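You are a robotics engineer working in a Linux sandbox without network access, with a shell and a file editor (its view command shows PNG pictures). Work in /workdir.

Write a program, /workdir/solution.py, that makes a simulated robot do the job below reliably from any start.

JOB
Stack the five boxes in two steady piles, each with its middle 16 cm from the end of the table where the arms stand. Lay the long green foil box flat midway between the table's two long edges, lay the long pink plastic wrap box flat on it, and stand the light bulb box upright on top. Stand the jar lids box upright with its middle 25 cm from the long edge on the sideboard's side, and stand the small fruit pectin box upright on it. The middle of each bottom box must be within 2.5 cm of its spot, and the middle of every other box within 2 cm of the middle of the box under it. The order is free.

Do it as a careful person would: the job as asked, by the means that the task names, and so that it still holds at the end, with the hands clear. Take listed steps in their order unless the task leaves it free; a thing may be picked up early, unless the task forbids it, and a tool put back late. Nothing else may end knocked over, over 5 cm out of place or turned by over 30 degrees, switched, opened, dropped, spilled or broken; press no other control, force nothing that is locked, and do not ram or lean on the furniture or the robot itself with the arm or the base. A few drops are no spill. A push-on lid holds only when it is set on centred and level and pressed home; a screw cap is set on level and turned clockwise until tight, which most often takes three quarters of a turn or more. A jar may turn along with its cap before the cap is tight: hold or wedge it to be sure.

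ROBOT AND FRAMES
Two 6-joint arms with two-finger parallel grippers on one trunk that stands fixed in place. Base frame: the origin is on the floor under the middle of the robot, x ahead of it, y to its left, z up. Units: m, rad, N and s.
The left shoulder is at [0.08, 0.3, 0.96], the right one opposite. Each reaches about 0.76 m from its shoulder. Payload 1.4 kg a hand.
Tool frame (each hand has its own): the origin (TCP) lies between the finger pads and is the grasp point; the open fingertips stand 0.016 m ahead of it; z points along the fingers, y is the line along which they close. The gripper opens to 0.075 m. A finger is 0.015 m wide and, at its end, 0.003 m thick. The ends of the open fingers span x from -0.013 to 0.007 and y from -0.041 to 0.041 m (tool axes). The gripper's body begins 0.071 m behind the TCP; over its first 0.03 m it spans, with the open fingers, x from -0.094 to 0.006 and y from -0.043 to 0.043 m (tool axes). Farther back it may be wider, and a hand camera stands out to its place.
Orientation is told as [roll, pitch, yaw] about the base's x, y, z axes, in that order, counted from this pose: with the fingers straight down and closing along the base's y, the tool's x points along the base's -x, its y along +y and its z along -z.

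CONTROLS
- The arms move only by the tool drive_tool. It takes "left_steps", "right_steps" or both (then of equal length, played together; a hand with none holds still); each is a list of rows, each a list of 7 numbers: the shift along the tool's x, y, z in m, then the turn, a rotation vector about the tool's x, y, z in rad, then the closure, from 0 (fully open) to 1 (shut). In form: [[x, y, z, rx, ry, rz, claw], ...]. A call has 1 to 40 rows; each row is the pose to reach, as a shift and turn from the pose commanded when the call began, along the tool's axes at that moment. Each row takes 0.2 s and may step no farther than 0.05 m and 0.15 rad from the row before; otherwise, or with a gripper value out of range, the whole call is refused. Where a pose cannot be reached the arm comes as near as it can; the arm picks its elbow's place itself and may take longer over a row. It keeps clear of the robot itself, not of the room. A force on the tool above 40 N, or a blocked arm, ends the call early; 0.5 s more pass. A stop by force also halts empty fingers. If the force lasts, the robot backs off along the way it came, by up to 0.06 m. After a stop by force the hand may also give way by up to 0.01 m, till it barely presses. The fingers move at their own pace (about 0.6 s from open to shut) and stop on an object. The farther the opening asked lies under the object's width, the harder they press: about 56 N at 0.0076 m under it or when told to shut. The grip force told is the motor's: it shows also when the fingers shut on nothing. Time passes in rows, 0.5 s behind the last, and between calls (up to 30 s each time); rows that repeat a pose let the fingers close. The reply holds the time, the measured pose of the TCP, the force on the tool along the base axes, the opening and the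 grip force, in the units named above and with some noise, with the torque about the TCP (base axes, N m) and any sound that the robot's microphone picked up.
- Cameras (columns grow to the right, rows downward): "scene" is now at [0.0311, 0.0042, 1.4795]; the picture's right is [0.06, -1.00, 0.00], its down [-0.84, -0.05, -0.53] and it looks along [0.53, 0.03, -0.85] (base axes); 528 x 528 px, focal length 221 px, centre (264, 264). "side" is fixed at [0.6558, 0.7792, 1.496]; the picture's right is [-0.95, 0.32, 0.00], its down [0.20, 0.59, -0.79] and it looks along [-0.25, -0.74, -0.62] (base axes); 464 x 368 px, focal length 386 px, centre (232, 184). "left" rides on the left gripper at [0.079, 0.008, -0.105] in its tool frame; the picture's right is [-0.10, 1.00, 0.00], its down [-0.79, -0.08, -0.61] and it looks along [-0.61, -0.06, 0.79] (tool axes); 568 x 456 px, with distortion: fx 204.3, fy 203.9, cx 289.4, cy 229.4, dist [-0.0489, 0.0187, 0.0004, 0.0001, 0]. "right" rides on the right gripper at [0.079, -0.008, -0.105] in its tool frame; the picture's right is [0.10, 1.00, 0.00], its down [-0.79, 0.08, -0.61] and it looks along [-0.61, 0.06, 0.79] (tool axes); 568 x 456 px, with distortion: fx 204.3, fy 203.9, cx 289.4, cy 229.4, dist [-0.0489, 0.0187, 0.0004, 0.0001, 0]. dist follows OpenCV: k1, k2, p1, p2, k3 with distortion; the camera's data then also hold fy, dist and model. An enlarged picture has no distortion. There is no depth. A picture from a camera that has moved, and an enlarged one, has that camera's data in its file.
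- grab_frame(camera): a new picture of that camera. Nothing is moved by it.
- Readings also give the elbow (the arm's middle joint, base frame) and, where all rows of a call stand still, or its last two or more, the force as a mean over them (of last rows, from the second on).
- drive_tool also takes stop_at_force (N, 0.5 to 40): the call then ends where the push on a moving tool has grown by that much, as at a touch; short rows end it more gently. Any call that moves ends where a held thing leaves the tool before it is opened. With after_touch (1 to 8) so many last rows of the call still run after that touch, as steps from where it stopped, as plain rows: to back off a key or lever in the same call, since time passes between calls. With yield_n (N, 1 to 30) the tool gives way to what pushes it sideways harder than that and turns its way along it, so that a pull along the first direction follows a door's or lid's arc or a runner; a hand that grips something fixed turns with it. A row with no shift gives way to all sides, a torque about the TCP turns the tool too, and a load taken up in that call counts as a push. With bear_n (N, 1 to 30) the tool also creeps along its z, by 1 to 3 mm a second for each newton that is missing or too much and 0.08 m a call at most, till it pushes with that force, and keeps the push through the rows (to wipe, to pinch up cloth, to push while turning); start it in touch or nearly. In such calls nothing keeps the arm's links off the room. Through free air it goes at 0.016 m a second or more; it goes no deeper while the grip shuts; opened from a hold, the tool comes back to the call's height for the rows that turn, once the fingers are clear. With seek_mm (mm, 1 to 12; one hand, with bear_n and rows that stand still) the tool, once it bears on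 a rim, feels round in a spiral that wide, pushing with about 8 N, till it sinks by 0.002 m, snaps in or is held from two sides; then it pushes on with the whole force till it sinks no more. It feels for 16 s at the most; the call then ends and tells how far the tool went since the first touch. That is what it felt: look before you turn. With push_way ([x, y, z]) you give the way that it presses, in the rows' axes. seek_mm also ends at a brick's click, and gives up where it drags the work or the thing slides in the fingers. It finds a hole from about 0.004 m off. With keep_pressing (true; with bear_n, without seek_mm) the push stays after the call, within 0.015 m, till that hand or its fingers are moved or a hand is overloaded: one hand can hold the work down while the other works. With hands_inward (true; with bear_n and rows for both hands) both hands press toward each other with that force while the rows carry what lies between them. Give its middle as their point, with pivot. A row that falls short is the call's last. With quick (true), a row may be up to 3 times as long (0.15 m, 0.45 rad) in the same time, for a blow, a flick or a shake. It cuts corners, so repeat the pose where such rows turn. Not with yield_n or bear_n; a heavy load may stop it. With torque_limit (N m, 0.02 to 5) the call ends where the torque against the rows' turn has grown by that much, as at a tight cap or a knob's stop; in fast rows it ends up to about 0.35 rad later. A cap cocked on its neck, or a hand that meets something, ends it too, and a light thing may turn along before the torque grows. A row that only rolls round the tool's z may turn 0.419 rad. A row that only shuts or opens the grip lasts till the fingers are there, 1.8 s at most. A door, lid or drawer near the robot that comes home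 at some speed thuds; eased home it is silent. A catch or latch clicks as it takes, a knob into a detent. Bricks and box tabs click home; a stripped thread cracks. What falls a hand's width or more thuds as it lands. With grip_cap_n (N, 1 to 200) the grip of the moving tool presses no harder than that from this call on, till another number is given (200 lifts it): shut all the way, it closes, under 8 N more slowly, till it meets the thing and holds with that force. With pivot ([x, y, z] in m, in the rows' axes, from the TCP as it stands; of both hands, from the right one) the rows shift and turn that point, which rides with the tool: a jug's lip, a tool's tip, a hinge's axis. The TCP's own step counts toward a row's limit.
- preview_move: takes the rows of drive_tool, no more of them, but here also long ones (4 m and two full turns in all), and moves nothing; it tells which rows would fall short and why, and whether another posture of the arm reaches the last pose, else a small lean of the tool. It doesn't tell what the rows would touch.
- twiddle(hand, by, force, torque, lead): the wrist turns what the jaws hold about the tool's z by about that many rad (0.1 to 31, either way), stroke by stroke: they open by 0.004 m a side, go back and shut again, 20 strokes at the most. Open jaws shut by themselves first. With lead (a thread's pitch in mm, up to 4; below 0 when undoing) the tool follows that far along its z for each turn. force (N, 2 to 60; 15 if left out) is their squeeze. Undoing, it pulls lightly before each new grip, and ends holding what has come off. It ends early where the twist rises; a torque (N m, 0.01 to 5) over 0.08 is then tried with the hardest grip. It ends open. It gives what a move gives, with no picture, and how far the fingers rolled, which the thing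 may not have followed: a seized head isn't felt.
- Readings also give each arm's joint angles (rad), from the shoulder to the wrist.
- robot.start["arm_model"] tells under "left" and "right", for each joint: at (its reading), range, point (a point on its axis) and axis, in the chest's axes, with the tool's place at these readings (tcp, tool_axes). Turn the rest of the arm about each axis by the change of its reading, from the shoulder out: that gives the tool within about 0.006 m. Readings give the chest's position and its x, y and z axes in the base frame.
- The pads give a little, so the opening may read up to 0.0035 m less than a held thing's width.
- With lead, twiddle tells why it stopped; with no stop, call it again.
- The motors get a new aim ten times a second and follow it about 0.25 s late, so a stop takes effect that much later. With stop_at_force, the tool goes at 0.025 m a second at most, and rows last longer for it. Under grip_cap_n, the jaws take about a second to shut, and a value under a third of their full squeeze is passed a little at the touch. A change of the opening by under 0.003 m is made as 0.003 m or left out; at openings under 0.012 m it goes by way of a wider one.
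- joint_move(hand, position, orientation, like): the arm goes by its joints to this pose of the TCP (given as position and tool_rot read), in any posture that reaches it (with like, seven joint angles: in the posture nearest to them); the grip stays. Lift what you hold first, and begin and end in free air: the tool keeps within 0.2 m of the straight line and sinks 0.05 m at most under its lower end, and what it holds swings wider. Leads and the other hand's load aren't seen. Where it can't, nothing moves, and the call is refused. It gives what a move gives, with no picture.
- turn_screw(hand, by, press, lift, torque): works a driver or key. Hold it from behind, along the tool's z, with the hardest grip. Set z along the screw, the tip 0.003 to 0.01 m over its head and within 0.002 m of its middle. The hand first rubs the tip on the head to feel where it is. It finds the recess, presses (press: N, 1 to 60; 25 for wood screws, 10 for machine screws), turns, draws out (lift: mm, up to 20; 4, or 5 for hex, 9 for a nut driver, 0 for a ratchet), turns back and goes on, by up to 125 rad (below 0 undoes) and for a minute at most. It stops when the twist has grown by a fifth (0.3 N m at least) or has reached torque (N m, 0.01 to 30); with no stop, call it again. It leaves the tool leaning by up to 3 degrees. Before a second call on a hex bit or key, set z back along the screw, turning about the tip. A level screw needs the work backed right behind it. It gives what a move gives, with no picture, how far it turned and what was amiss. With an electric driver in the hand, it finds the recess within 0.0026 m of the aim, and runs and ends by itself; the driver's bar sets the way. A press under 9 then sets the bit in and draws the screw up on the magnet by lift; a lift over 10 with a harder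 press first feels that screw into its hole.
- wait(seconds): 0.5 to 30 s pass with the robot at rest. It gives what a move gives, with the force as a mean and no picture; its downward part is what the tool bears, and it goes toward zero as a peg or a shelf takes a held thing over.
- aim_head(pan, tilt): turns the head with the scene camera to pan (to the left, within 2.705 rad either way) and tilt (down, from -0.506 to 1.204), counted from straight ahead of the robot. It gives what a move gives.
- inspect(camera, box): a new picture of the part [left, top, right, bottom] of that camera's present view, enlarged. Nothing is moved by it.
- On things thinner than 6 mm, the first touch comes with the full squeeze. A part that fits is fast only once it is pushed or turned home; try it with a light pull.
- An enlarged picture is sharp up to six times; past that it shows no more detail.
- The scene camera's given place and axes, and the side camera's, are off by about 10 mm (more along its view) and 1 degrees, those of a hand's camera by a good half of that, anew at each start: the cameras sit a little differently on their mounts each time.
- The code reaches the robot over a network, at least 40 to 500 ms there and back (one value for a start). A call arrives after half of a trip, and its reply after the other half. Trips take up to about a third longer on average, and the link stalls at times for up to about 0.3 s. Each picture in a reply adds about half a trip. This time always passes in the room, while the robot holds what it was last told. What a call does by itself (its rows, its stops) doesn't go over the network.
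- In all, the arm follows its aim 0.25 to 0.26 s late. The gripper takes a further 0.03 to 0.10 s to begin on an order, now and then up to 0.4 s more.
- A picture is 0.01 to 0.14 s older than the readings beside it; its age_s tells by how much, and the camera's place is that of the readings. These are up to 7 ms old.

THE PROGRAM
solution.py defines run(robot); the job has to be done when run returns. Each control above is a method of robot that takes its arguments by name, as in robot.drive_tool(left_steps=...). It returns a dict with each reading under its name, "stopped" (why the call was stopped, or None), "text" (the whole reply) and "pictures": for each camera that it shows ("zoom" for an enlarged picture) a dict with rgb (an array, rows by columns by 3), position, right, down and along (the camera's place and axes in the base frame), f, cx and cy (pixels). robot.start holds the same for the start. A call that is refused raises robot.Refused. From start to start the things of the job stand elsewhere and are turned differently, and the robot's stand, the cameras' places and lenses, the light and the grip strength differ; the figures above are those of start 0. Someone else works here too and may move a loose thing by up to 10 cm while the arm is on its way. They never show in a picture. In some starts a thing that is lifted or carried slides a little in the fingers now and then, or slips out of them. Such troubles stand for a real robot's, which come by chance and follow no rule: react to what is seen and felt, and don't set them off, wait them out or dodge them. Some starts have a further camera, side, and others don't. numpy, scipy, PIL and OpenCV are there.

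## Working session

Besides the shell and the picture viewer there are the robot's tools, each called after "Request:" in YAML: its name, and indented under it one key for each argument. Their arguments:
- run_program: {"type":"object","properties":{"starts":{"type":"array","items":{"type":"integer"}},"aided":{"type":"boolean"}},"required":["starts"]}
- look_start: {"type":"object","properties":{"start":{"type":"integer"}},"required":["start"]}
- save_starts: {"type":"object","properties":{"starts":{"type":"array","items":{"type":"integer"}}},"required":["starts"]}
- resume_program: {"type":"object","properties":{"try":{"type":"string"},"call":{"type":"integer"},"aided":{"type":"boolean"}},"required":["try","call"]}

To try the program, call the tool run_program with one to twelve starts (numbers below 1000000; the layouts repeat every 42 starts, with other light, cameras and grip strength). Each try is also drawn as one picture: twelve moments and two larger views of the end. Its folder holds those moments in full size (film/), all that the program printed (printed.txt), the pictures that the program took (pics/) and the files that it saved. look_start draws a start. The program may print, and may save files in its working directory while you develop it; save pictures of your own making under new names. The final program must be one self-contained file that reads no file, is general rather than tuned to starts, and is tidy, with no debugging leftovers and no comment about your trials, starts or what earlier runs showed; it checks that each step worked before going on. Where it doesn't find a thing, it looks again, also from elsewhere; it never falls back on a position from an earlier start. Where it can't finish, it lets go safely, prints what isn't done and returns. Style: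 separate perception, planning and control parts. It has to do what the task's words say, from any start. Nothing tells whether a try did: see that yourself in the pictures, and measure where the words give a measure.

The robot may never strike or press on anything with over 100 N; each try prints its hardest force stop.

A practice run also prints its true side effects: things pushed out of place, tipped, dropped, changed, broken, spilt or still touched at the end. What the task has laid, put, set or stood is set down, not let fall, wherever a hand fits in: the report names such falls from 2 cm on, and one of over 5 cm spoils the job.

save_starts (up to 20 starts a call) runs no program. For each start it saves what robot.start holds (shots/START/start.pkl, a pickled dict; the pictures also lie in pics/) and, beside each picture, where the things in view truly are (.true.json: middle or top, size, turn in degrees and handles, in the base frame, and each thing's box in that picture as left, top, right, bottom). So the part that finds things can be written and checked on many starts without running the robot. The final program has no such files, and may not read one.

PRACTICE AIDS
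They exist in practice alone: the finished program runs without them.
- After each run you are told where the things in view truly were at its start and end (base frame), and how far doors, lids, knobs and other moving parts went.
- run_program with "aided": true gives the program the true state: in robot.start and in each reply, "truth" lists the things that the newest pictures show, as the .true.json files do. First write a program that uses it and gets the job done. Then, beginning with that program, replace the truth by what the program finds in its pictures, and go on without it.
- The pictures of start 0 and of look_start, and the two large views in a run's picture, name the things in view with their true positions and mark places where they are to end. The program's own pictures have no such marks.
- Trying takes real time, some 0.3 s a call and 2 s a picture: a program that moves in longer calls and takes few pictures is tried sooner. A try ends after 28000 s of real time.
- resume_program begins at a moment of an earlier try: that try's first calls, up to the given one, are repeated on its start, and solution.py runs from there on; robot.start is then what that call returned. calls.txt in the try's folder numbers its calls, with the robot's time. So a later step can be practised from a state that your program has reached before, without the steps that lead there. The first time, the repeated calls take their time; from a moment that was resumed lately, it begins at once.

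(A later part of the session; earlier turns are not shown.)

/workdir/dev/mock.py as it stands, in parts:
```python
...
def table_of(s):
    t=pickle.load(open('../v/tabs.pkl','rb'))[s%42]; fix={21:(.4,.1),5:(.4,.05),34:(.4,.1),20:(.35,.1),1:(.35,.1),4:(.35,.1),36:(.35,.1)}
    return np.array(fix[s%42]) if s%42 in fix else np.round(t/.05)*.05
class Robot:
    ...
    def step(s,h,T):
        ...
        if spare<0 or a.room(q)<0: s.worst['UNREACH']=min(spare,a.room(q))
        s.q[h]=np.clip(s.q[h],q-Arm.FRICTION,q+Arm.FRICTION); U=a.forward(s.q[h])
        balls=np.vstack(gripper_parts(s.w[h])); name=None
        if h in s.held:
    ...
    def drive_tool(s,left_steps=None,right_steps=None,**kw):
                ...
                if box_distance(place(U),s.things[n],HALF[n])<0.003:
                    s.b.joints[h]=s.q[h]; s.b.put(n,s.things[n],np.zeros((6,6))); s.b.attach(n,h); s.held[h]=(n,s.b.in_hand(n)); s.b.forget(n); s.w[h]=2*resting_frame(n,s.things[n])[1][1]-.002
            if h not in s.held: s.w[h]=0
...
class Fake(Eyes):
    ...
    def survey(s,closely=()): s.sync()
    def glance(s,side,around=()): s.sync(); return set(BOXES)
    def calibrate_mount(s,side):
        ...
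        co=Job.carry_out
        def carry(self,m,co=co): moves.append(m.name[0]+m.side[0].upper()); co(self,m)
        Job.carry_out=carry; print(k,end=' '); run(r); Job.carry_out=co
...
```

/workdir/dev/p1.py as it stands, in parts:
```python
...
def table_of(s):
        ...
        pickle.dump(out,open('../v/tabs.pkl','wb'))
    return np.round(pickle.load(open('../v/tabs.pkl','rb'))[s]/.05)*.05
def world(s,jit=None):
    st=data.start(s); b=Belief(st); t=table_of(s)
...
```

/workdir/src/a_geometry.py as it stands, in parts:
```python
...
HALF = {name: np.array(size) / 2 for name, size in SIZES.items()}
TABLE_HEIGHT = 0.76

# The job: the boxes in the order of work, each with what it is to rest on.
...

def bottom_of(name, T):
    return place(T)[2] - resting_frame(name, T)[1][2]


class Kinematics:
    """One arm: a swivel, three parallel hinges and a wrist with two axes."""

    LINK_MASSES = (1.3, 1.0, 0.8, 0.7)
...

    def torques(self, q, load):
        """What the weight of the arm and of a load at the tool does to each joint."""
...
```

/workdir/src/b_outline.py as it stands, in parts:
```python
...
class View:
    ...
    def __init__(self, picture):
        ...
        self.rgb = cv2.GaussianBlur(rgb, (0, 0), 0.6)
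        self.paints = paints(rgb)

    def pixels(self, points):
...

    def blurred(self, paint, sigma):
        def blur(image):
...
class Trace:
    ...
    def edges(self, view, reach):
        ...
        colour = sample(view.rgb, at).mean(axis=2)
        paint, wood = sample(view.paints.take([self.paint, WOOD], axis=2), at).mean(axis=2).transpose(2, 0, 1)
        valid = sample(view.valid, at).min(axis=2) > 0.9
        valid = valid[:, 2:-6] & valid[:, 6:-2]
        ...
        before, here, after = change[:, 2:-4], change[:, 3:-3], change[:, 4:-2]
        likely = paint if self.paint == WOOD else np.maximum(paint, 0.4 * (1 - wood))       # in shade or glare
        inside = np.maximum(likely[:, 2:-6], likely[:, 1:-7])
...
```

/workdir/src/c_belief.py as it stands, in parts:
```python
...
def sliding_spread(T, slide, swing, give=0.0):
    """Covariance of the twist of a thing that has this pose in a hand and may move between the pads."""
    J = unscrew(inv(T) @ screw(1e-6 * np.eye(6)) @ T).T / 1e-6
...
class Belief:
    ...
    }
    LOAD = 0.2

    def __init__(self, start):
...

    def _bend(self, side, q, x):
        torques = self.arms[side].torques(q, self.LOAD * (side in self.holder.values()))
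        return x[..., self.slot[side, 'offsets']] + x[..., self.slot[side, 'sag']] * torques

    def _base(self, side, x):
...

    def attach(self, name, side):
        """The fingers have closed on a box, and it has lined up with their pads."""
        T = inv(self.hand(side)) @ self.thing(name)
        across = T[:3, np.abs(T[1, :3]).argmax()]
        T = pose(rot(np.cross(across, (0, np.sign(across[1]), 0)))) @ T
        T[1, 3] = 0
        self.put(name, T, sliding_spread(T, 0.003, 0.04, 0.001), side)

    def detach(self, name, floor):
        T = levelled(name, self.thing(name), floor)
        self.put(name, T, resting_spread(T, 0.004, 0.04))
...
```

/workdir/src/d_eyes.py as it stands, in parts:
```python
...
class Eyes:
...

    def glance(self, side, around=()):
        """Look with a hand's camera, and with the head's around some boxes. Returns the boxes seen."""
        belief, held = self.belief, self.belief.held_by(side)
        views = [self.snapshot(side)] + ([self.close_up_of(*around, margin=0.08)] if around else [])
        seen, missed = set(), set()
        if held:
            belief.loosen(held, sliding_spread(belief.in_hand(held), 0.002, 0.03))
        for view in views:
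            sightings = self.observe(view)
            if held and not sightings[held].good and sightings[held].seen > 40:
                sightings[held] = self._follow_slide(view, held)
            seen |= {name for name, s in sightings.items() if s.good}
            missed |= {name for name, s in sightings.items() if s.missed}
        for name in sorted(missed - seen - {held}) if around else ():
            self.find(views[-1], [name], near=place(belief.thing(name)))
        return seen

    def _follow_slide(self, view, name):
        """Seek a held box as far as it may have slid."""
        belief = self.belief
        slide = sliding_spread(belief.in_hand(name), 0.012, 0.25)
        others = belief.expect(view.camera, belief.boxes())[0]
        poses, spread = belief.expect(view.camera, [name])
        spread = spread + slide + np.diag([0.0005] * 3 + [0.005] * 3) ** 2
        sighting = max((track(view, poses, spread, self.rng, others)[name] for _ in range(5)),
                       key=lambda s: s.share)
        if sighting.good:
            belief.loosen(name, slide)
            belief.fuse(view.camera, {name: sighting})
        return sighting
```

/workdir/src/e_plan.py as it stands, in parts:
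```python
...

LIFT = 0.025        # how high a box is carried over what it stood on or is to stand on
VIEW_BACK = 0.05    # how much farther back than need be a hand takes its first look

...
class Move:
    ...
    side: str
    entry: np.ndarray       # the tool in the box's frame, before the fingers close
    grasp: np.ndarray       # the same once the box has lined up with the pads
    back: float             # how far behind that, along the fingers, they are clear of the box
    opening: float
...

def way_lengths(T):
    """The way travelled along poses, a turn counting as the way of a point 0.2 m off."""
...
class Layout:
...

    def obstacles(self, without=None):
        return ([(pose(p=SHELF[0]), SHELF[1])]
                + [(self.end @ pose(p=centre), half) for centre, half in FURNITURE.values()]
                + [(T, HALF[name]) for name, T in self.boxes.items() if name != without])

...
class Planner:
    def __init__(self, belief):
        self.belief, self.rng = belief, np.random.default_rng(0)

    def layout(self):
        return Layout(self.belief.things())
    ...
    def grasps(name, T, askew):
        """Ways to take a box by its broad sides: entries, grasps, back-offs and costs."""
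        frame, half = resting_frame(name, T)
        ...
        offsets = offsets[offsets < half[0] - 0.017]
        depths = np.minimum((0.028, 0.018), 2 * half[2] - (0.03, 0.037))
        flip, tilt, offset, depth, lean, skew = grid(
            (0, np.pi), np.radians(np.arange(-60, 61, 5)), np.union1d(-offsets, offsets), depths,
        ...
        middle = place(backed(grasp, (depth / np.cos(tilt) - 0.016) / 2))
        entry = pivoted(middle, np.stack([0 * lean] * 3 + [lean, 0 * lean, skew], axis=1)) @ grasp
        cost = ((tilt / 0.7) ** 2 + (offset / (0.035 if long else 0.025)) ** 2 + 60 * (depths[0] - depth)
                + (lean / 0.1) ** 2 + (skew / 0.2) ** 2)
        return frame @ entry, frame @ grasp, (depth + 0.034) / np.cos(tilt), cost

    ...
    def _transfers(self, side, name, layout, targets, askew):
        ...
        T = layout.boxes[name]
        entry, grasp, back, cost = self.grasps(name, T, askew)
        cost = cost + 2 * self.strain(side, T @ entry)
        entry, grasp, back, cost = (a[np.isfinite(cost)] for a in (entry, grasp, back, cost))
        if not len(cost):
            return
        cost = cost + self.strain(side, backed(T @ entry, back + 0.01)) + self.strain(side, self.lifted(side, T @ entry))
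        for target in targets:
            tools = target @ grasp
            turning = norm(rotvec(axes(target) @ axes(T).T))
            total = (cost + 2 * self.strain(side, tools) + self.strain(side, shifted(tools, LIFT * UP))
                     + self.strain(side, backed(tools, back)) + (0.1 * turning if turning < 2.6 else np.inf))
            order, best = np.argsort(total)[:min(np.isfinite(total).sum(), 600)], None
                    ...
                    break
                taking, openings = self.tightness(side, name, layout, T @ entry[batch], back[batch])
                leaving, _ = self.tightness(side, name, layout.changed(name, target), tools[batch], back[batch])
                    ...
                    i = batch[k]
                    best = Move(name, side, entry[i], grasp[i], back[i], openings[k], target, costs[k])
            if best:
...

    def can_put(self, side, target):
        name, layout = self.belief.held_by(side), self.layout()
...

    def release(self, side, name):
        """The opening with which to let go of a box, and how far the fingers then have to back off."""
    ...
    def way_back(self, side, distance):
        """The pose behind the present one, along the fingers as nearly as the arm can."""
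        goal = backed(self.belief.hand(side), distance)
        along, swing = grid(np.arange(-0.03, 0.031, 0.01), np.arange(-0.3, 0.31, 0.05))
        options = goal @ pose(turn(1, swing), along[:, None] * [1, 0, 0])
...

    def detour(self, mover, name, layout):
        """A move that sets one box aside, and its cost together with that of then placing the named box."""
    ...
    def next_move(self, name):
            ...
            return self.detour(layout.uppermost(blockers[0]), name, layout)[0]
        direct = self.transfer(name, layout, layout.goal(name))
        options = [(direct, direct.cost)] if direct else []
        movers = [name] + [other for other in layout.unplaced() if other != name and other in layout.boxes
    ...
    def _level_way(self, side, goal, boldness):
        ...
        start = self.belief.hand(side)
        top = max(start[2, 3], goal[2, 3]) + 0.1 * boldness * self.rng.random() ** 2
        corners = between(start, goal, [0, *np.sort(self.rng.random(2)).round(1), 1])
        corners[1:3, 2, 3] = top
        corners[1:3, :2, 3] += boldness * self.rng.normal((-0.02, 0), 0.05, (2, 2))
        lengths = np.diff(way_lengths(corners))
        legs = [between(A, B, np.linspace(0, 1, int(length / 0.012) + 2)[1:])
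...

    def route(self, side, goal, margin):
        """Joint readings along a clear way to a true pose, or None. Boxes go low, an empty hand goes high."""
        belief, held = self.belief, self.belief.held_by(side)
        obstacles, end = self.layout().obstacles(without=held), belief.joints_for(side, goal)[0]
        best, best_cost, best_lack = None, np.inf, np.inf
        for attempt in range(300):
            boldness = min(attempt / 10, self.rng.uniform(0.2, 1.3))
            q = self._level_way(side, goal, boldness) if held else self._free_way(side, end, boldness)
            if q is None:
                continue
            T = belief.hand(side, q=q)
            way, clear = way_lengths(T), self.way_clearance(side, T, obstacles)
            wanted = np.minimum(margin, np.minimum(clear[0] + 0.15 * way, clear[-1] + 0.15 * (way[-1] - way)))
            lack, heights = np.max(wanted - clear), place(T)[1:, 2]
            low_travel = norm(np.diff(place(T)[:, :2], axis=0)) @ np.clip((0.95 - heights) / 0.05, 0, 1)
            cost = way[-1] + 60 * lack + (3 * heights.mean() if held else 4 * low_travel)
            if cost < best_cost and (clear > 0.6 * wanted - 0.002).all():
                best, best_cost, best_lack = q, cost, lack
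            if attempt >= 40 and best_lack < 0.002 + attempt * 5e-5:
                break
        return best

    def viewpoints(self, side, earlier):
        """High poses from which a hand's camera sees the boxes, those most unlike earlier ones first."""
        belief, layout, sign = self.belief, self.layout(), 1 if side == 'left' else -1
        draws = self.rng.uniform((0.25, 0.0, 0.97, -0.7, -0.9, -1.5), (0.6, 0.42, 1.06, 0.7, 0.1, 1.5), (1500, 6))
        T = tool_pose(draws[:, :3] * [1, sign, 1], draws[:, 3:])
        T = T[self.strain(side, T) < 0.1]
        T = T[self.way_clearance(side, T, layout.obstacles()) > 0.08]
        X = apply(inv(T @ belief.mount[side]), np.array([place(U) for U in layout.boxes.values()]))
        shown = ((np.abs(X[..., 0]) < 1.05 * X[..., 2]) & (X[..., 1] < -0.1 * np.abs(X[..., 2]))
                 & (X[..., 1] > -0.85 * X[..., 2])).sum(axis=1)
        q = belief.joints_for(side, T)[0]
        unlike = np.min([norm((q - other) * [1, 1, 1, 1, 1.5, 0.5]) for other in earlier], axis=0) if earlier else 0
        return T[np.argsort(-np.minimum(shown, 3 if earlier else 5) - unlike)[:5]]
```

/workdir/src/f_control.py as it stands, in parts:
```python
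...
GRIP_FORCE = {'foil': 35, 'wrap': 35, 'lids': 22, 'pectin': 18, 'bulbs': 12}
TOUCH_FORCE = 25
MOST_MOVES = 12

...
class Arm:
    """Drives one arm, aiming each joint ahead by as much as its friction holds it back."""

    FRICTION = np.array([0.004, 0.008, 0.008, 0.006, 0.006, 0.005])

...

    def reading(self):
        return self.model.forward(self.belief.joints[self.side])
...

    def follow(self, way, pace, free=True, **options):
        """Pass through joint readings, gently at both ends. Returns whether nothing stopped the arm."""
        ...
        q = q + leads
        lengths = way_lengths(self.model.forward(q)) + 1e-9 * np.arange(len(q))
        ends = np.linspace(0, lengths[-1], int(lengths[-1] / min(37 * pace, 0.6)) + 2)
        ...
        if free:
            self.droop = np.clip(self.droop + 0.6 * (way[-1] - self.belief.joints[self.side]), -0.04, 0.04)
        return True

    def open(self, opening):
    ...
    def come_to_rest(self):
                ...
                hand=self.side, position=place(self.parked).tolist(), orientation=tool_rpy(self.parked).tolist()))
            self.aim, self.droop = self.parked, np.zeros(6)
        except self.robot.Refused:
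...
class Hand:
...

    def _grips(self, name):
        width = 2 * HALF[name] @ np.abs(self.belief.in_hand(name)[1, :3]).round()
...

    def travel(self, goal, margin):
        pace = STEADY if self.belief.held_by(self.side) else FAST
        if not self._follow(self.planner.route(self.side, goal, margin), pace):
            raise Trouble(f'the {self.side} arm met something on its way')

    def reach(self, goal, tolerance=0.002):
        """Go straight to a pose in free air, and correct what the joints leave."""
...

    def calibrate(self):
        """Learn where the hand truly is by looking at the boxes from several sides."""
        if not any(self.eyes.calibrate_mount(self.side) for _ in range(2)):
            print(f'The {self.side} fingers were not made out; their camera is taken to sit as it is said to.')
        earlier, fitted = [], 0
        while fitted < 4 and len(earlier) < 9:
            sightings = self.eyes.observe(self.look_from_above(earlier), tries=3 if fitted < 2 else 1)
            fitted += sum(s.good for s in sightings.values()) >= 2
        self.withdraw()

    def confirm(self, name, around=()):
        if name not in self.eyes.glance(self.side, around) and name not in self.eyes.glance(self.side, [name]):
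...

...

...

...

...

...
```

View /workdir/v/m.png

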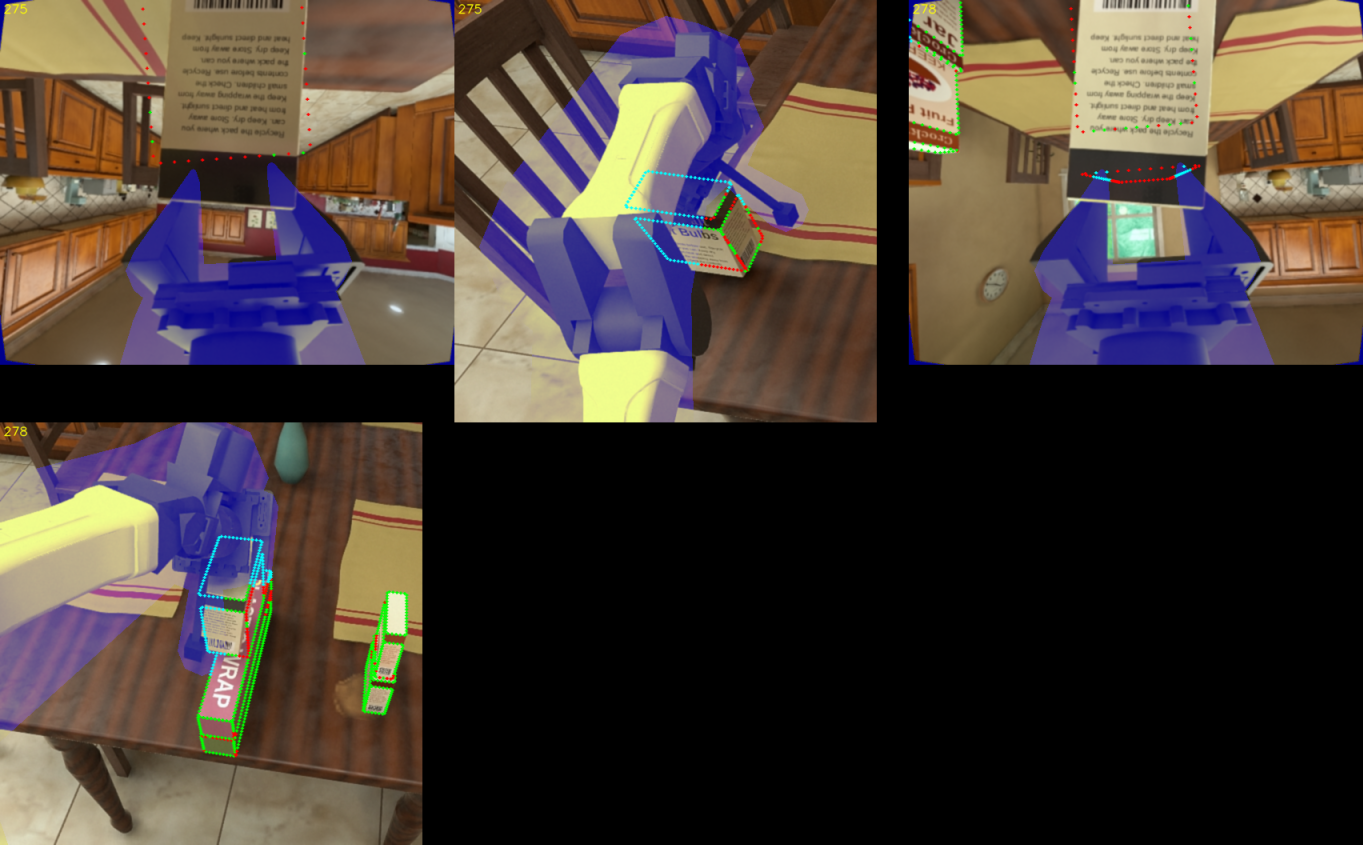

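```bash
cd /workdir/dev; export OMP_NUM_THREADS=1 OPENBLAS_NUM_THREADS=1; cat > fr4.py <<'E'
import pickle,numpy as np,data
from sol import *
np.set_printoptions(precision=2,suppress=True,linewidth=200)
out=pickle.load(open('../v/fr.pkl','rb')); logs={}; rows={n:[] for n in BOXES}
for o in out:
    if not o['held'] or o['guard'] or len(o['qa'])<5: continue
    L=logs.setdefault(o['run'],None) or logs.__setitem__(o['run'],data.log(o['run'])) or logs[o['run']]
    r=L[o['i']][2]; w=r[o['h']+'_gripper_width']; p=np.array(r[o['h']+'_position'])
    k=next((k for k in range(o['i'],min(len(L),o['i']+8)) if L[k][2]['pictures']),None)
    if k is None or w<.02: continue
    tr={data.short[x['name']]:x for x in L[k][2]['truth'] if x['name'] in data.short and 'centre' in x}
    if not tr: continue
    n=min(tr,key=lambda n:norm(np.array(tr[n]['centre'])-p)+10*abs(SIZES[n][1]-w))
    qa=o['qa']; d=np.clip((qa[-1]-qa[-4])/.02,-1,1)
    rows[n].append(((qa[-1]-o['q']-d*Arm.FRICTION)[1:5],o['tl'][1:5]))
for n,v in rows.items():
    s=np.array([a for a,b in v]); t=np.array([b for a,b in v]); print(n,len(v),-(s*t).sum(0)/(t*t).sum(0)*1000,'mean tl',np.abs(t).mean(0))
L=data.log('011_start9'); print([L[i][2]['left_gripper_width'] for i in (271,272,273,276)])
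E
python fr4.py
```

```text
foil 102 [ 3.1   2.75 25.45 33.96] mean tl [5.02 2.99 0.68 0.19]
wrap 140 [ 3.03  2.81 21.76 15.26] mean tl [4.58 2.65 0.3  0.05]
lids 79 [1.42 1.47 8.79 5.84] mean tl [4.65 2.63 0.28 0.11]
pectin 70 [ 1.36  0.78  7.71 -0.17] mean tl [4.61 2.93 0.53 0.09]
bulbs 68 [1.25 1.49 7.8  4.67] mean tl [4.56 3.15 0.8  0.16]
[0.0642, 0.0642, 0.0642, 0.0642]
```

```bash
cd /workdir/dev; python - <<'E'
from ed import *
# ---- geometry
sub('a_geometry.py','''TABLE_HEIGHT = 0.76
''','''MASS = {'foil': 0.24, 'wrap': 0.23, 'bulbs': 0.11, 'lids': 0.11, 'pectin': 0.08}
TABLE_HEIGHT = 0.76
''')
between('a_geometry.py','    def torques','\n\n# Cuts','''    def torques(self, q, load=0.0, load_centre=np.zeros(3)):
        """What the weight of the arm, and of a load that rides with the tool, does to each joint."""
        P, A, T = self.chain(q)
        wrist = place(T) + axes(T) @ self.wrist
        centres = [(P[..., 1, :] + P[..., 2, :]) / 2, (P[..., 2, :] + P[..., 3, :]) / 2,
                   0.3 * P[..., 3, :] + 0.7 * wrist, 0.6 * wrist + 0.4 * place(T), place(T) + axes(T) @ load_centre]
        total = 0.0
        for centre, mass, last in zip(centres, self.LINK_MASSES + (load,), (1, 2, 3, 4, 5)):
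            moment = np.sum(np.cross(centre[..., None, :] - P, -9.81 * mass * UP) * A, axis=-1)
            total = total + moment * (np.arange(6) <= last)
        return total
''')
sub('a_geometry.py','''def bottom_of(name, T):
    return place(T)[2] - resting_frame(name, T)[1][2]
''','''def bottom_of(name, T):
    return place(T)[2] - resting_frame(name, T)[1][2]


def lowest_point(name, T):
    return T[..., 2, 3] - np.abs(T[..., 2, :3]) @ HALF[name]
''')
# ---- outline
sub('b_outline.py','''        paint, wood = sample(view.paints.take([self.paint, WOOD], axis=2), at).mean(axis=2).transpose(2, 0, 1)
''','''        paint, foreign = sample(view.own_and_foreign(self.paint), at).mean(axis=2).transpose(2, 0, 1)
''')
sub('b_outline.py','0.4 * (1 - wood))       # in','0.4 * (1 - foreign))      # in')
sub('b_outline.py','''    def blurred(self''','''    def own_and_foreign(self, paint):
        """A paint, and the paints that rule it out."""
        if paint not in self.pairs:
            foreign = self.paints[..., [other for other in (GREEN, PINK, WOOD) if other != paint]]
            self.pairs[paint] = np.dstack([self.paints[..., paint], foreign.max(axis=2)])
        return self.pairs[paint]

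    def blurred(self''')
sub('b_outline.py','''        self.paints = paints(rgb)
''','''        self.paints, self.pairs = paints(rgb), {}
''')
# ---- belief
sub('c_belief.py','''    LOAD = 0.2
''','')
sub('c_belief.py','''    def _bend(self, side, q, x):
        torques = self.arms[side].torques(q, self.LOAD * (side in self.holder.values()))
        return x[..., self.slot[side, 'offsets']] + x[..., self.slot[side, 'sag']] * torques
''','''    def torques(self, side, q):
        held = self.held_by(side)
        return self.arms[side].torques(q, *((MASS[held], place(self.anchor[held])) if held else ()))

    def _bend(self, side, q, x):
        return x[..., self.slot[side, 'offsets']] + x[..., self.slot[side, 'sag']] * self.torques(side, q)
''')
between('c_belief.py','    def attach','    def detach','''    def attach(self, name, side):
        """The fingers have closed on a box, which may or may not have lined up with their pads."""
        T = inv(self.hand(side)) @ self.thing(name)
        across = T[:3, np.abs(T[1, :3]).argmax()]
        lining_up = np.cross(across, (0, np.sign(across[1]), 0))
        T = pose(rot(lining_up / 2)) @ T
        T[1, 3] = 0
        self.put(name, T, sliding_spread(T, 0.003, 0.04, 0.0015 + 0.04 * norm(lining_up)), side)

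''')
sub('c_belief.py','''    """Covariance of the twist of a thing that has this pose in a hand and may move between the pads."""''','''    """Covariance of the twist of a thing that has this pose in a hand and may move in its grip."""''')
# ---- eyes
between('d_eyes.py','    def glance',None,'''    def glance(self, side, around=()):
        """Look with a hand's camera, and with the head's around some boxes.

        Returns the boxes that were seen, and those that should have been but were not.
        """
        belief, held = self.belief, self.belief.held_by(side)
        views = [self.snapshot(side)] + ([self.close_up_of(*around, margin=0.08)] if around else [])
        seen, missed = set(), set()
        if held:
            belief.loosen(held, sliding_spread(belief.in_hand(held), 0.002, 0.03, 0.0005))
        for view in views:
            if held and held not in seen:
                self._follow_slide(view, held)
            sightings = self.observe(view)
            seen |= {name for name, s in sightings.items() if s.good}
            missed |= {name for name, s in sightings.items() if s.missed}
        for name in sorted(missed - seen - {held}) if around else ():
            for fallen in (False, True):
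                if name not in seen:
                    seen |= self.find(views[-1], [name], fallen, near=place(belief.thing(name)))
        return seen, missed - seen

    def _follow_slide(self, view, name):
        """If a held box does not fit well where it was, seek it as far as it may have slid and swung."""
        belief, side, held = self.belief, self.belief.holder[name], self.belief.in_hand(name)
        others, hand = belief.expect(view.camera, belief.boxes())[0], inv(belief.camera(view.camera)) @ belief.hand(side)
        spread = belief.expect(view.camera, [name])[1] + np.diag([0.001] * 3 + [0.01] * 3) ** 2
        as_it_was = track(view, {name: hand @ held}, spread, self.rng, others)[name]
        if as_it_was.share > 0.85:
            return
        down = unit(-belief.hand(side)[2, :3] * [1, 0, 1])
        fall, drift, swing = grid(np.arange(-0.008, 0.045, 0.004), np.arange(-0.012, 0.013, 0.004),
                                  np.radians(np.arange(-24, 25, 3)))
        guesses = pose(turn(1, swing), np.outer(fall, down) + np.outer(drift, np.cross(down, (0, 1, 0)))) @ held
        spread = spread + sliding_spread(held, 0.003, 0.04, 0.002)
        fits = [track(view, {name: hand @ T}, spread, self.rng, others)[name]
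                for T in [held, *best_distinct(guesses, contrast(view, name, hand @ guesses), 5, 0.006)]]
        best = max(fits, key=lambda s: s.share * (s.seen > 0.5 * as_it_was.seen))
        if best.good and best.share > max(0.7, as_it_was.share + 0.1):
            T = inv(hand) @ best.fitted
            belief.put(name, T, sliding_spread(T, 0.004, 0.05, 0.002), side)
''')
# ---- plan
sub('e_plan.py','''LIFT = 0.025        # how high a box is carried over what it stood on or is to stand on
''','''LIFT = 0.025        # how high a box is carried over the table
CROSSING = 0.04     # and how high over other boxes, which leaves it room to slide in the fingers
''')
sub('e_plan.py','''    entry: np.ndarray       # the tool in the box's frame, before the fingers close
    grasp: np.ndarray       # the same once the box has lined up with the pads
''','''    grasp: np.ndarray       # the tool in the box's frame
''')
sub('e_plan.py','''def way_lengths''','''def carrying_height(name, target):
    return LIFT if bottom_of(name, target) < TABLE_HEIGHT + 0.012 else CROSSING


def way_lengths''')
sub('e_plan.py','''    def obstacles(self, without=None):
        return ([(pose(p=SHELF[0]), SHELF[1])]
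                + [(self.end @ pose(p=centre), half) for centre, half in FURNITURE.values()]
''','''    def obstacles(self, without=None, sunk=0.0):
        return ([(pose(p=SHELF[0]), SHELF[1])]
                + [(self.end @ pose(p=centre - sunk * UP), half) for centre, half in FURNITURE.values()]
''')
sub('e_plan.py','''        self.belief, self.rng = belief, np.random.default_rng(0)
''','''        self.belief, self.rng = belief, np.random.default_rng(0)
        self.variety = 0.0      # random cost on grasps, so that one that has failed is not chosen for ever
''')
sub('e_plan.py','''by its broad sides: entries, grasps, back-offs''','''by its broad sides: tool poses in its frame, back-offs''')
sub('e_plan.py','''        depths = np.minimum((0.028, 0.018), 2 * half[2] - (0.03, 0.037))
''','''        depths = np.unique(np.minimum((0.038, 0.028, 0.018), 2 * half[2] - (0.03, 0.03, 0.037)))
''')
sub('e_plan.py','''        entry = pivoted(''','''        grasp = pivoted(''')
sub('e_plan.py','60 * (depths[0] - depth)','60 * (depths.max() - depth)')
sub('e_plan.py','return frame @ entry, frame @ grasp, (depth','return frame @ grasp, (depth')
between('e_plan.py','''        entry, grasp, back, cost = self.grasps''','''        for target in targets:''','''        grasp, back, cost = self.grasps(name, T, askew)
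        cost = cost + 2 * self.strain(side, T @ grasp) + self.variety * self.rng.random(len(cost))
        grasp, back, cost = (a[np.isfinite(cost)] for a in (grasp, back, cost))
        if not len(cost):
            return
        cost = cost + self.strain(side, backed(T @ grasp, back + 0.01)) + self.strain(side, self.lifted(side, T @ grasp))
''')
sub('e_plan.py','''            total = (cost + 2 * self.strain(side, tools) + self.strain(side, shifted(tools, LIFT * UP))
''','''            above = shifted(tools, carrying_height(name, target) * UP)
            total = (cost + 2 * self.strain(side, tools) + self.strain(side, above)
''')
sub('e_plan.py','T @ entry[batch]','T @ grasp[batch]')
sub('e_plan.py','Move(name, side, entry[i], grasp[i],','Move(name, side, grasp[i],')
sub('e_plan.py','''        direct = self.transfer(name, layout, layout.goal(name))
''','''        direct = self.transfer(name, layout, layout.goal(name), askew=SUPPORT[name] == 'table')
''')
sub('e_plan.py','@ move.entry','@ move.grasp')
between('e_plan.py','    def can_put','    def release','''    def holding(self, side, target, height):
        """The tool pose that holds a box this high over a target, as level as the arm allows, or None."""
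        name, tools = self.belief.held_by(side), target @ inv(self.belief.in_hand(self.belief.held_by(side)))
        swing, inward = grid(np.radians(np.arange(-9, 10, 1.5)), (0, 0.004, 0.008))
        boxes = pivoted(place(target), np.outer(swing, np.append(np.zeros(3), tools[:3, 1]))) @ target
        shifts = (np.outer(inward, unit((self.belief.arms[side].base - place(tools)) * [1, 1, 0]))
                  + np.outer(lowest_point(name, target) - lowest_point(name, boxes), UP))
        down = shifted(boxes, shifts) @ inv(target) @ tools
        up = shifted(down, height * UP)
        clear = self.body_clearance(side, down, self.layout().obstacles(without=name))
        cost = (0.3 * (self.strain(side, up) + self.strain(side, down)) + shortfall(clear, 0.01, 0.002)
                + np.abs(swing) / 0.05 + inward / 0.004)
        return up[cost.argmin()] if np.isfinite(cost.min()) else None

''')
sub('e_plan.py','''        goal = backed(self.belief.hand(side), distance)
''','''        hand = self.belief.hand(side)
        middles = apply(inv(hand), np.array([place(T) for T in self.belief.things().values()]))
        off_centre = middles[norm(middles * [0.3, 1, 0.5]).argmin(), 1]
        goal = hand @ pose(p=(0, off_centre * (abs(off_centre) < 0.008), -distance))
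''')
between('e_plan.py','''        top = max(start[2, 3]''','''        lengths = np.diff''','''        top = max(start[2, 3], goal[2, 3]) + 0.1 * boldness * self.rng.random() ** 2
        corners = between(start, goal, [0, *np.sort(self.rng.random(3)).round(1), 1])
        corners[1:4, 2, 3] = self.rng.choice([start[2, 3], goal[2, 3], top], 3)
        corners[1:4, :2, 3] += boldness * (self.rng.normal((-0.02, 0), 0.04) + self.rng.normal(0, 0.02, (3, 2)))
''')
between('e_plan.py','    def route','    def viewpoints','''    def route(self, side, goal, margin):
        """Joint readings along a clear way to a true pose, or None. Boxes go low, an empty hand goes high."""
        belief, held = self.belief, self.belief.held_by(side)
        obstacles = self.layout().obstacles(without=held, sunk=margin - 0.8 * LIFT if held else 0.0)
        end, best, best_cost, best_lack = belief.joints_for(side, goal)[0], None, np.inf, np.inf
        for attempt in range(400):
            boldness = min(attempt / 20, self.rng.uniform(0.0, 1.3))
            q = self._level_way(side, goal, boldness) if held else self._free_way(side, end, boldness)
            if q is None:
                continue
            T = belief.hand(side, q=q)
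            way, heights = way_lengths(T), place(T)[1:, 2]
            exposed = (heights - min(T[0, 2, 3], goal[2, 3])) / 0.03 if held else (0.95 - heights) / 0.05
            cost = way[-1] + 4 * norm(np.diff(place(T)[:, :2], axis=0)) @ np.clip(exposed, 0, 1)
            if cost < best_cost:
                clear = self.way_clearance(side, T, obstacles)
                wanted = np.minimum(margin, np.minimum(clear[0] + 0.2 * way, clear[-1] + 0.2 * (way[-1] - way)))
                lack = np.max(wanted - clear)
                if cost + 60 * lack < best_cost and (clear > wanted - 0.4 * np.abs(wanted) - 0.002).all():
                    best, best_cost, best_lack = q, cost + 60 * lack, lack
            if attempt >= (150 if held else 40) and best_lack < 0.002 + attempt * 3e-5:
                break
        return best

    def until_crossing(self, side, way):
        """The part of a way before the held box begins to pass over another."""
        name, tools = self.belief.held_by(side), self.belief.hand(side, q=way)
        lowered = shifted(tools @ self.belief.in_hand(name), -1.5 * CROSSING * UP)
        over = np.any([gap_between(name, lowered, other, U) < 0.012
                       for other, U in self.layout().boxes.items() if other != name], axis=0)
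        begins = np.flatnonzero(over[1:] & ~over[:-1] & (way_lengths(tools)[1:] > 0.05))
        return way[:begins[0] + 1] if len(begins) else way

''')
# ---- control
between('f_control.py','''    FRICTION = ''','''    def reading''','''    FRICTION = np.array([0.0035, 0.009, 0.008, 0.005, 0.005, 0.004])     # rad
    GIVE = np.array([0.0125, 0.0125, 0.0125, 0.1, 0.1, 0.1])             # rad per N m

    def __init__(self, robot, belief, side):
        self.robot, self.belief, self.side, self.model = robot, belief, side, belief.arms[side]
        sign = 1 if side == 'left' else -1
        self.parked = tool_pose((0.2, sign * 0.52, 1.04), (0, -0.1, sign * 1.0))
        self.aim, self.closure, self.trim = self.reading(), 0.0, np.zeros(6)

''')
sub('f_control.py','''aiming each joint ahead by as much as its friction holds it back.''','''aiming each joint ahead by as much as its friction and the load hold it back.''')
between('f_control.py','''    def follow(self''','''        lengths = way_lengths''','''    def _balanced(self, q):
        """The aims at which the joints would rest at these readings if they had no friction."""
        return q + self.trim - self.GIVE * (self.belief.torques(self.side, q) - self.model.torques(q))

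    def follow(self, way, pace, free=True, **options):
        """Pass through joint readings, gently at both ends. Returns whether nothing stopped the arm."""
        q = resampled(way, np.arange(len(way)), np.linspace(0, len(way) - 1, 8 * len(way)))
        q, now = self._balanced(q), self.model.inverse(self.aim)[0]
        leads = [now - q[0]]
        for step in np.diff(q, axis=0):
            leads.append(np.clip(leads[-1] + 4 * step, -self.FRICTION, self.FRICTION))
        q = q + leads
''')
sub('f_control.py','''            self.droop = np.clip(self.droop + 0.6 * (way[-1] - self.belief.joints[self.side]), -0.04, 0.04)
        return True
''','''            self.trim = np.clip(self.trim + 0.5 * (way[-1] - self.belief.joints[self.side]), -0.025, 0.025)
        return True

    def lower_aim(self, by):
        self._drive(shifted(self.aim, np.outer([0.5, 1], -by * UP)))

    def relax(self):
        """Stop pushing against whatever the hand touches."""
        self._drive(between(self.aim, self.model.forward(self._balanced(self.belief.joints[self.side])), [0.5, 1]))
''')
sub('f_control.py','self.aim, self.droop = ','self.aim, self.trim = ')
between('f_control.py','''    def _grips''','''    def reach(''','''    def travel(self, goal, margin):
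        if not self._follow(self.planner.route(self.side, goal, margin), FAST):
            raise Trouble(f'the {self.side} arm met something on its way')

''')
between('f_control.py','''    def calibrate(self)''','''class Job''','''    def calibrate(self):
        """Learn where the hand truly is by looking at its fingers, and at the boxes from several sides."""
        earlier, fitted, mounted = [], 0, self.eyes.calibrate_mount(self.side)
        while (fitted < 4 or not mounted) and len(earlier) < 9:
            sightings = self.eyes.observe(self.look_from_above(earlier), tries=3 if fitted < 2 else 1)
            fitted += sum(s.good for s in sightings.values()) >= 2
            mounted = mounted or self.eyes.calibrate_mount(self.side)
        self.withdraw()

    def confirm(self, name, around=()):
        """Make sure that a box is where it is thought to be, and that those around it have not gone."""
        for view_around in (around, (name, *around)):
            seen, gone = self.eyes.glance(self.side, view_around)
            if name in seen and not gone & set(around):
                return
        raise Trouble(f'the {min(gone & set(around), default=name)} box is not where it was')

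    # ---- taking

    def take(self, move):
        name, belief = move.name, self.belief
        planned = belief.thing(name)

        def tool(back):
            if distance(planned, belief.thing(name)) > 0.02:
                raise Trouble(f'the {name} box has been moved')
            return backed(belief.thing(name) @ move.grasp, back)

        self.arm.open(move.opening)
        self.travel(self.planner.hover(self.side, tool(move.back)), 0.035)
        self.confirm(name)
        self.reach(tool(move.back), 0.005)
        self.confirm(name, around=[name])
        if not self.planner.can_enter(move):
            raise Trouble(f'there is no room for the fingers at the {name} box')
        self.reach(tool(move.back), 0.003)
        self.way_out = move.back
        for allowed in (0.006, 0.008, 0.012):
            self.feel_towards(tool(0))
            self.confirm(name)
            if self.pose()[2, 3] - tool(0)[2, 3] < allowed and distance(self.pose(), tool(0)) < 0.015:
                return self._grip(name, move.opening)
        raise Trouble(f'the fingers did not get round the {name} box')

    def _grip(self, name, opening):
        self.arm.grip(GRIP_FORCE[name])
        if abs(self.belief.opening[self.side] - 2 * resting_frame(name, self.belief.thing(name))[1][1]) > 0.007:
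            self.arm.open(opening)
            raise Trouble(f'the fingers did not close on the {name} box')
        self.belief.attach(name, self.side)

    def _grip_depth(self, name):
        T = self.belief.thing(name)
        frame, half = resting_frame(name, T)
        return half[2] - place(inv(T @ frame) @ self.pose())[2]

    # ---- carrying and setting down

    def _holding(self, target, height):
        tool = self.planner.holding(self.side, target, height)
        if tool is None:
            raise Trouble(f'the {self.side} hand cannot hold its box over that place')
        return tool

    def _carry(self, way):
        if not self._follow(way, STEADY):
            raise Trouble(f'the {self.side} arm met something on its way')

    def put(self, target):
        """Lift the gripped box, carry it to a pose that goes with what it is to rest on, and set it down."""
        belief, planner, name = self.belief, self.planner, self.belief.held_by(self.side)
        support = planner.layout().support_under(name, target)
        planned, first_depth = belief.thing(support), self._grip_depth(name)
        around = [name] if support == 'table' else [name, support]

        def goal():
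            under = belief.thing(support)
            T = levelled(name, under @ inv(planned) @ target, top_of(support, under))
            if distance(T, target) > 0.02 or not planner.layout().is_free(name, T):
                raise Trouble(f'the place for the {name} box has changed')
            return T

        self.reach(planner.lifted(self.side, self.pose()), 0.008)
        self.confirm(name, [name])
        for _ in range(5):
            if self._grip_depth(name) < 0.6 * first_depth:
                raise Trouble(f'the {name} box has slid too far in the fingers')
            way = planner.route(self.side, self._holding(goal(), carrying_height(name, target)), CROSSING - 0.005)
            part = way if way is None else planner.until_crossing(self.side, way)
            self._carry(part)
            self.confirm(name, around)
            if len(part) == len(way):
                break
        self.reach(self._holding(goal(), 0.012), 0.004)
        self.confirm(name)
        self.reach(self._holding(goal(), 0.012), 0.003)
        felt = self._touch_down(self._holding(goal(), 0.0))
        self.confirm(name, around)
        miss = place(belief.thing(name)) - place(goal())
        if abs(miss[2]) > (0.012 if felt else 0.004) or norm(miss[:2]) > 0.015:
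            raise Trouble(f'the {name} box does not rest in its place')
        self._let_go()

    def _touch_down(self, tool, beyond=0.012):
        """Lower the held box until the hand stays well above its aim, which shows that the box rests."""
        self.feel_towards(shifted(tool, -0.004 * UP))
        for aim in np.arange(tool[2, 3] - 0.004, tool[2, 3] - beyond - 0.02, -0.005):
            if self.pose()[2, 3] - aim > 0.011:
                return True
            if self.pose()[2, 3] < tool[2, 3] - beyond:
                break
            self.arm.lower_aim(0.005)
        return False

    def _let_go(self):
        name = self.belief.held_by(self.side)
        self.belief.detach(name, self.planner.layout().floor_under(name, self.belief.thing(name)))
        opening, self.way_out = self.planner.release(self.side, name)
        self.arm.relax()
        self.arm.open(opening)
        self.eyes.glance(self.side)

    def put_anywhere(self, origin):
        """Be rid of a held box safely: right below, where it came from, or on a free spot."""
        name = self.belief.held_by(self.side)
        for target in self.planner.refuges(name, origin):
            try:
                if norm(place(target)[:2] - place(self.belief.thing(name))[:2]) > 0.01:
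                    self._carry(self.planner.route(self.side, self._holding(target, LIFT), CROSSING - 0.005))
                self.eyes.glance(self.side, [name])
                self.reach(self._holding(target, 0.006), 0.005)
                self._touch_down(self._holding(target, 0.0), beyond=0.03)
                return self._let_go()
            except Trouble:
                if not self.belief.held_by(self.side):
                    return
        T = self.belief.thing(name)
        self._touch_down(shifted(self.pose(), (self.planner.layout().floor_under(name, T) - lowest_point(name, T)) * UP), 0.06)
        self._let_go()


''')
sub('e_plan.py','''    def detour(self''','''    def refuges(self, name, origin):
        """Where a held box can be set down at short notice."""
        layout, T = self.layout(), self.belief.thing(name)
        below = levelled(name, T, TABLE_HEIGHT)
        on_table = (np.abs(place(inv(layout.things['table']) @ below)[:2]) < HALF['table'][:2] - 0.06).all()
        return [U for U in [below] * int(on_table) + [origin] + self.spots(name, layout) if layout.is_free(name, U)]

    def detour(self''')
sub('f_control.py','TOUCH_FORCE = 25\nMOST_MOVES = 12','TOUCH_FORCE = 18\nMOST_MOVES = 20\nMOST_SETBACKS = 5')
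between('f_control.py','''    def next_move(self):''','''    def work(self''','''    def next_move(self):
        layout = self.planner.layout()
        for name in layout.unplaced():
            if (name in layout.boxes and (SUPPORT[name] == 'table' or layout.is_placed(SUPPORT[name]))
                    and self.setbacks[name] < MOST_SETBACKS):
                self.planner.variety = max(self.setbacks[name] - 1, 0)
                move = self.planner.next_move(name)
                if move:
                    return name, move
        return None, None

    def carry_out(self, move):
        """Returns whether the move went as planned."""
        hand, origin = self.hands[move.side], self.belief.thing(move.name)
        try:
            hand.take(move)
            hand.put(move.target)
            return True
        except Trouble as trouble:
            print(f'Planning anew: {trouble}.')
            if self.belief.held_by(move.side):
                hand.put_anywhere(origin)
            return False
        finally:
            hand.withdraw()

''')
sub('f_control.py','''            move = self.next_move()
            if move is None:
                return
            self.carry_out(move)
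''','''            name, move = self.next_move()
            if move is None:
                return
            self.setbacks[name] += not self.carry_out(move)
''')
sub('f_control.py','''self.planner) for side in SIDES}
''','''self.planner) for side in SIDES}
        self.setbacks = dict.fromkeys(BOXES, 0)
''')
E
./build.sh; python - <<'E'
import pickle,numpy as np
t=pickle.load(open('/workdir/v/tabs.pkl','rb'))
for k,v in {21:(.4,.1),5:(.4,.05),34:(.4,.1),20:(.35,.1),1:(.35,.1),4:(.4,.15),36:(.35,.1)}.items(): t[k]=np.array(v)
pickle.dump(t,open('/workdir/v/tabs.pkl','wb'))
s=open('mock.py').read()
s=s.replace("; fix={21:(.4,.1),5:(.4,.05),34:(.4,.1),20:(.35,.1),1:(.35,.1),4:(.35,.1),36:(.35,.1)}\n    return np.array(fix[s%42]) if s%42 in fix else np.round","\n    return np.round")
s=s.replace("s.sync(); return set(BOXES)","s.sync(); return set(BOXES),set()")
s=s.replace("moves.append(m.name[0]+m.side[0].upper()); co(self,m)","moves.append(m.name[0]+m.side[0].upper()+f'{m.cost:.0f}'); return co(self,m)")
s=s.replace("""        s.q[h]=np.clip(s.q[h],q-Arm.FRICTION,q+Arm.FRICTION); U=a.forward(s.q[h])
""","""        if h in s.held: q=q+Arm.GIVE*(a.torques(q,MASS[s.held[h][0]],place(s.held[h][1]))-a.torques(q))
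        s.q[h]=np.clip(s.q[h],q-Arm.FRICTION,q+Arm.FRICTION); U=a.forward(s.q[h])
        if h in s.held:
            n,G=s.held[h]; d=Layout(s.things).floor_under(n,s.things[n])-lowest_point(n,U@G)
            if 0<d<.03: U=shifted(U,d*UP); s.q[h]=a.inverse(U)[0]
""")
s=s.replace("s.b.attach(n,h); s.held[h]=(n,s.b.in_hand(n));","s.held[h]=(n,inv(U)@s.things[n]);")
open('mock.py','w').write(s)
E
export OMP_NUM_THREADS=1 OPENBLAS_NUM_THREADS=1; (timeout 570 python mock.py $(seq 0 2 41) > o1 2>&1 &); timeout 570 python mock.py $(seq 1 2 41) > o2 2>&1; cat o1 o2 | sed -z 's/Both piles stand.\n//g'
```

```text
s_070a0463
0     fR2 wL1 pR0 lR0 pR0 bL1 sim 325s calls 122 cpu 13s {} h [30, 95, 25, 132, 140]
2     wL0 fL3 wL0 lR1 pR0 bL1 sim 321s calls 123 cpu 11s {} h [33, 92, 26, 130, 140]
4     wL1 fL3 wL0 lR1 pR1 bL1 sim 327s calls 123 cpu 12s {'UNREACH': -1.3} h [33, 90, 42, 140, 148]
6     wL0 fL1 wL0 lR0 pR0 bL1 sim 319s calls 123 cpu 17s {} h [28, 90, 46, 130, 140]
8     wL0 fR2 wL0 lR0 pR0 bL1 sim 323s calls 122 cpu 14s {} h [30, 105, 26, 132, 150]
10     wL0 fL1 wL0 lR0 pR0 bL1 sim 326s calls 124 cpu 12s {} h [30, 92, 26, 135, 147]
12     fL0 wL0 lR0 pR0 bL1 sim 277s calls 104 cpu 10s {} h [28, 104, 25, 140, 141]
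14     fL1 wL0 lR0 pR0 bL1 sim 280s calls 105 cpu 12s {} h [30, 105, 25, 141, 140]
16     wL0 fL0 wL0 lR1 pR0 bL1 sim 316s calls 120 cpu 14s {} h [28, 90, 26, 130, 140]
18     wL0 fL0 wL0 lR1 pR0 bL1 sim 314s calls 120 cpu 13s {} h [26, 90, 40, 135, 140]
20     wL0 fL2 wL0 lR1 pR0 bL1 sim 315s calls 121 cpu 13s {} h [30, 90, 26, 138, 140]
22     wL1 fL1 wL0 lR1 pR1 bL9 bL1 sim 368s calls 140 cpu 22s {'left-bulbs': 1.9} h [28, 90, 27, 137, 171]
24     wL0 fR3 wL0 lR2 pR1 bL14 bL1 sim 361s calls 139 cpu 30s {'left-bulbs': 2.0} h [32, 90, 27, 139, 142]
26     wL1 fR2 wL1 lR0 pR0 bL12 bL1 sim 358s calls 137 cpu 29s {'UNREACH': -1.5} h [32, 105, 29, 130, 140]
28     fL0 wL0 lR0 pR0 bL1 sim 269s calls 102 cpu 9s {} h [27, 91, 47, 130, 139]
30     wL1 fL0 wL0 pR0 lR3 pR1 bL9 bL1 sim 399s calls 156 cpu 21s {'left-bulbs': 1.9} h [27, 90, 64, 130, 140]
32     wL0 fL0 wL0 lR0 pR0 bL2 sim 318s calls 124 cpu 15s {} h [26, 90, 28, 130, 144]
34     wL0 fR3 wL0 lR1 pR1 bL6 bL1 sim 362s calls 139 cpu 17s {'UNREACH': -1.2, 'left-bulbs': 1.7} h [36, 105, 26, 130, 145]
36     fL0 wL0 lR0 pR0 bL1 sim 280s calls 105 cpu 10s {} h [28, 90, 26, 130, 140]
1     fL1 wL1 lR2 pR0 bL1 sim 281s calls 104 cpu 13s {} h [27, 93, 143, 131, 145]
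3     wL0 fR5 wL0 lR0 pR0 bL1 sim 329s calls 124 cpu 11s {'UNREACH': -0.5} h [30, 92, 25, 130, 149]
5     fR2 wL1 lR4 pR0 bL2 sim 282s calls 105 cpu 11s {'UNREACH': -2.6} h [30, 92, 26, 130, 160]
7     wL0 fL3 wL0 lR2 pR1 bL1 sim 332s calls 125 cpu 11s {} h [33, 92, 26, 130, 149]
9     wL1 fL0 wL0 lR3 pR1 bL12 bL1 sim 361s calls 139 cpu 22s {'UNREACH': -3.0, 'left-bulbs': -0.4} h [27, 90, 47, 130, 140]
11 Planning anew: the right hand has no way to where it should go.
Planning anew: the right hand has no way to where it should go.
    fL1 wL1 lR0 lR0 lR1 pR0 bL1 sim 357s calls 137 cpu 28s {} h [32, 101, 128, 130, 140]
13     wL1 fL0 wL0 lR0 pR0 bL1 sim 317s calls 122 cpu 13s {} h [27, 89, 25, 130, 140]
15     wL0 fL0 wL0 lR1 pR0 bL1 sim 310s calls 120 cpu 14s {} h [26, 90, 26, 130, 140]
17     wL0 fL2 wL0 lR0 pR1 bL3 bL1 sim 364s calls 139 cpu 20s {} h [29, 90, 27, 137, 146]
19     wL0 fL0 wL0 lR0 pR0 bL1 sim 316s calls 122 cpu 15s {} h [26, 90, 25, 130, 142]
21     wL0 fR3 wL0 lR2 pR1 bL13 bL1 sim 366s calls 140 cpu 32s {'UNREACH': -4.5} h [33, 89, 28, 133, 161]
23     fL0 wL0 lR0 pR0 bL1 sim 271s calls 102 cpu 9s {} h [28, 91, 25, 141, 140]
25     fR2 wL3 lR0 pR0 bL1 sim 287s calls 106 cpu 12s {} h [30, 90, 41, 131, 140]
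27     wL0 fL0 wL0 lR1 pR0 bL1 sim 322s calls 122 cpu 11s {'UNREACH': -2.6} h [27, 90, 26, 138, 143]
29     wL0 fR3 wL0 lR1 pR1 bL1 sim 319s calls 121 cpu 13s {'UNREACH': -2.4} h [34, 90, 26, 130, 140]
31     wL0 fL0 wL0 lR1 pR0 bL1 sim 312s calls 121 cpu 13s {} h [27, 89, 30, 138, 140]
33     wL0 fR0 wL0 lR0 pR0 bL1 sim 311s calls 120 cpu 12s {'UNREACH': -1.4} h [27, 90, 25, 130, 150]
35     fR1 wL0 lR0 pR0 bL1 sim 272s calls 102 cpu 13s {} h [30, 104, 25, 140, 140]
37     fL1 wL0 lR0 pR0 bL1 sim 276s calls 104 cpu 10s {} h [28, 93, 26, 130, 140]
39     wL0 fL3 wL0 lR0 pR0 bL1 sim 322s calls 123 cpu 11s {} h [31, 93, 25, 139, 143]
41     wL1 fL0 wL0 lR0 pR1 bL6 bL1 sim 364s calls 140 cpu 12s {} h [28, 90, 25, 130, 140]
```

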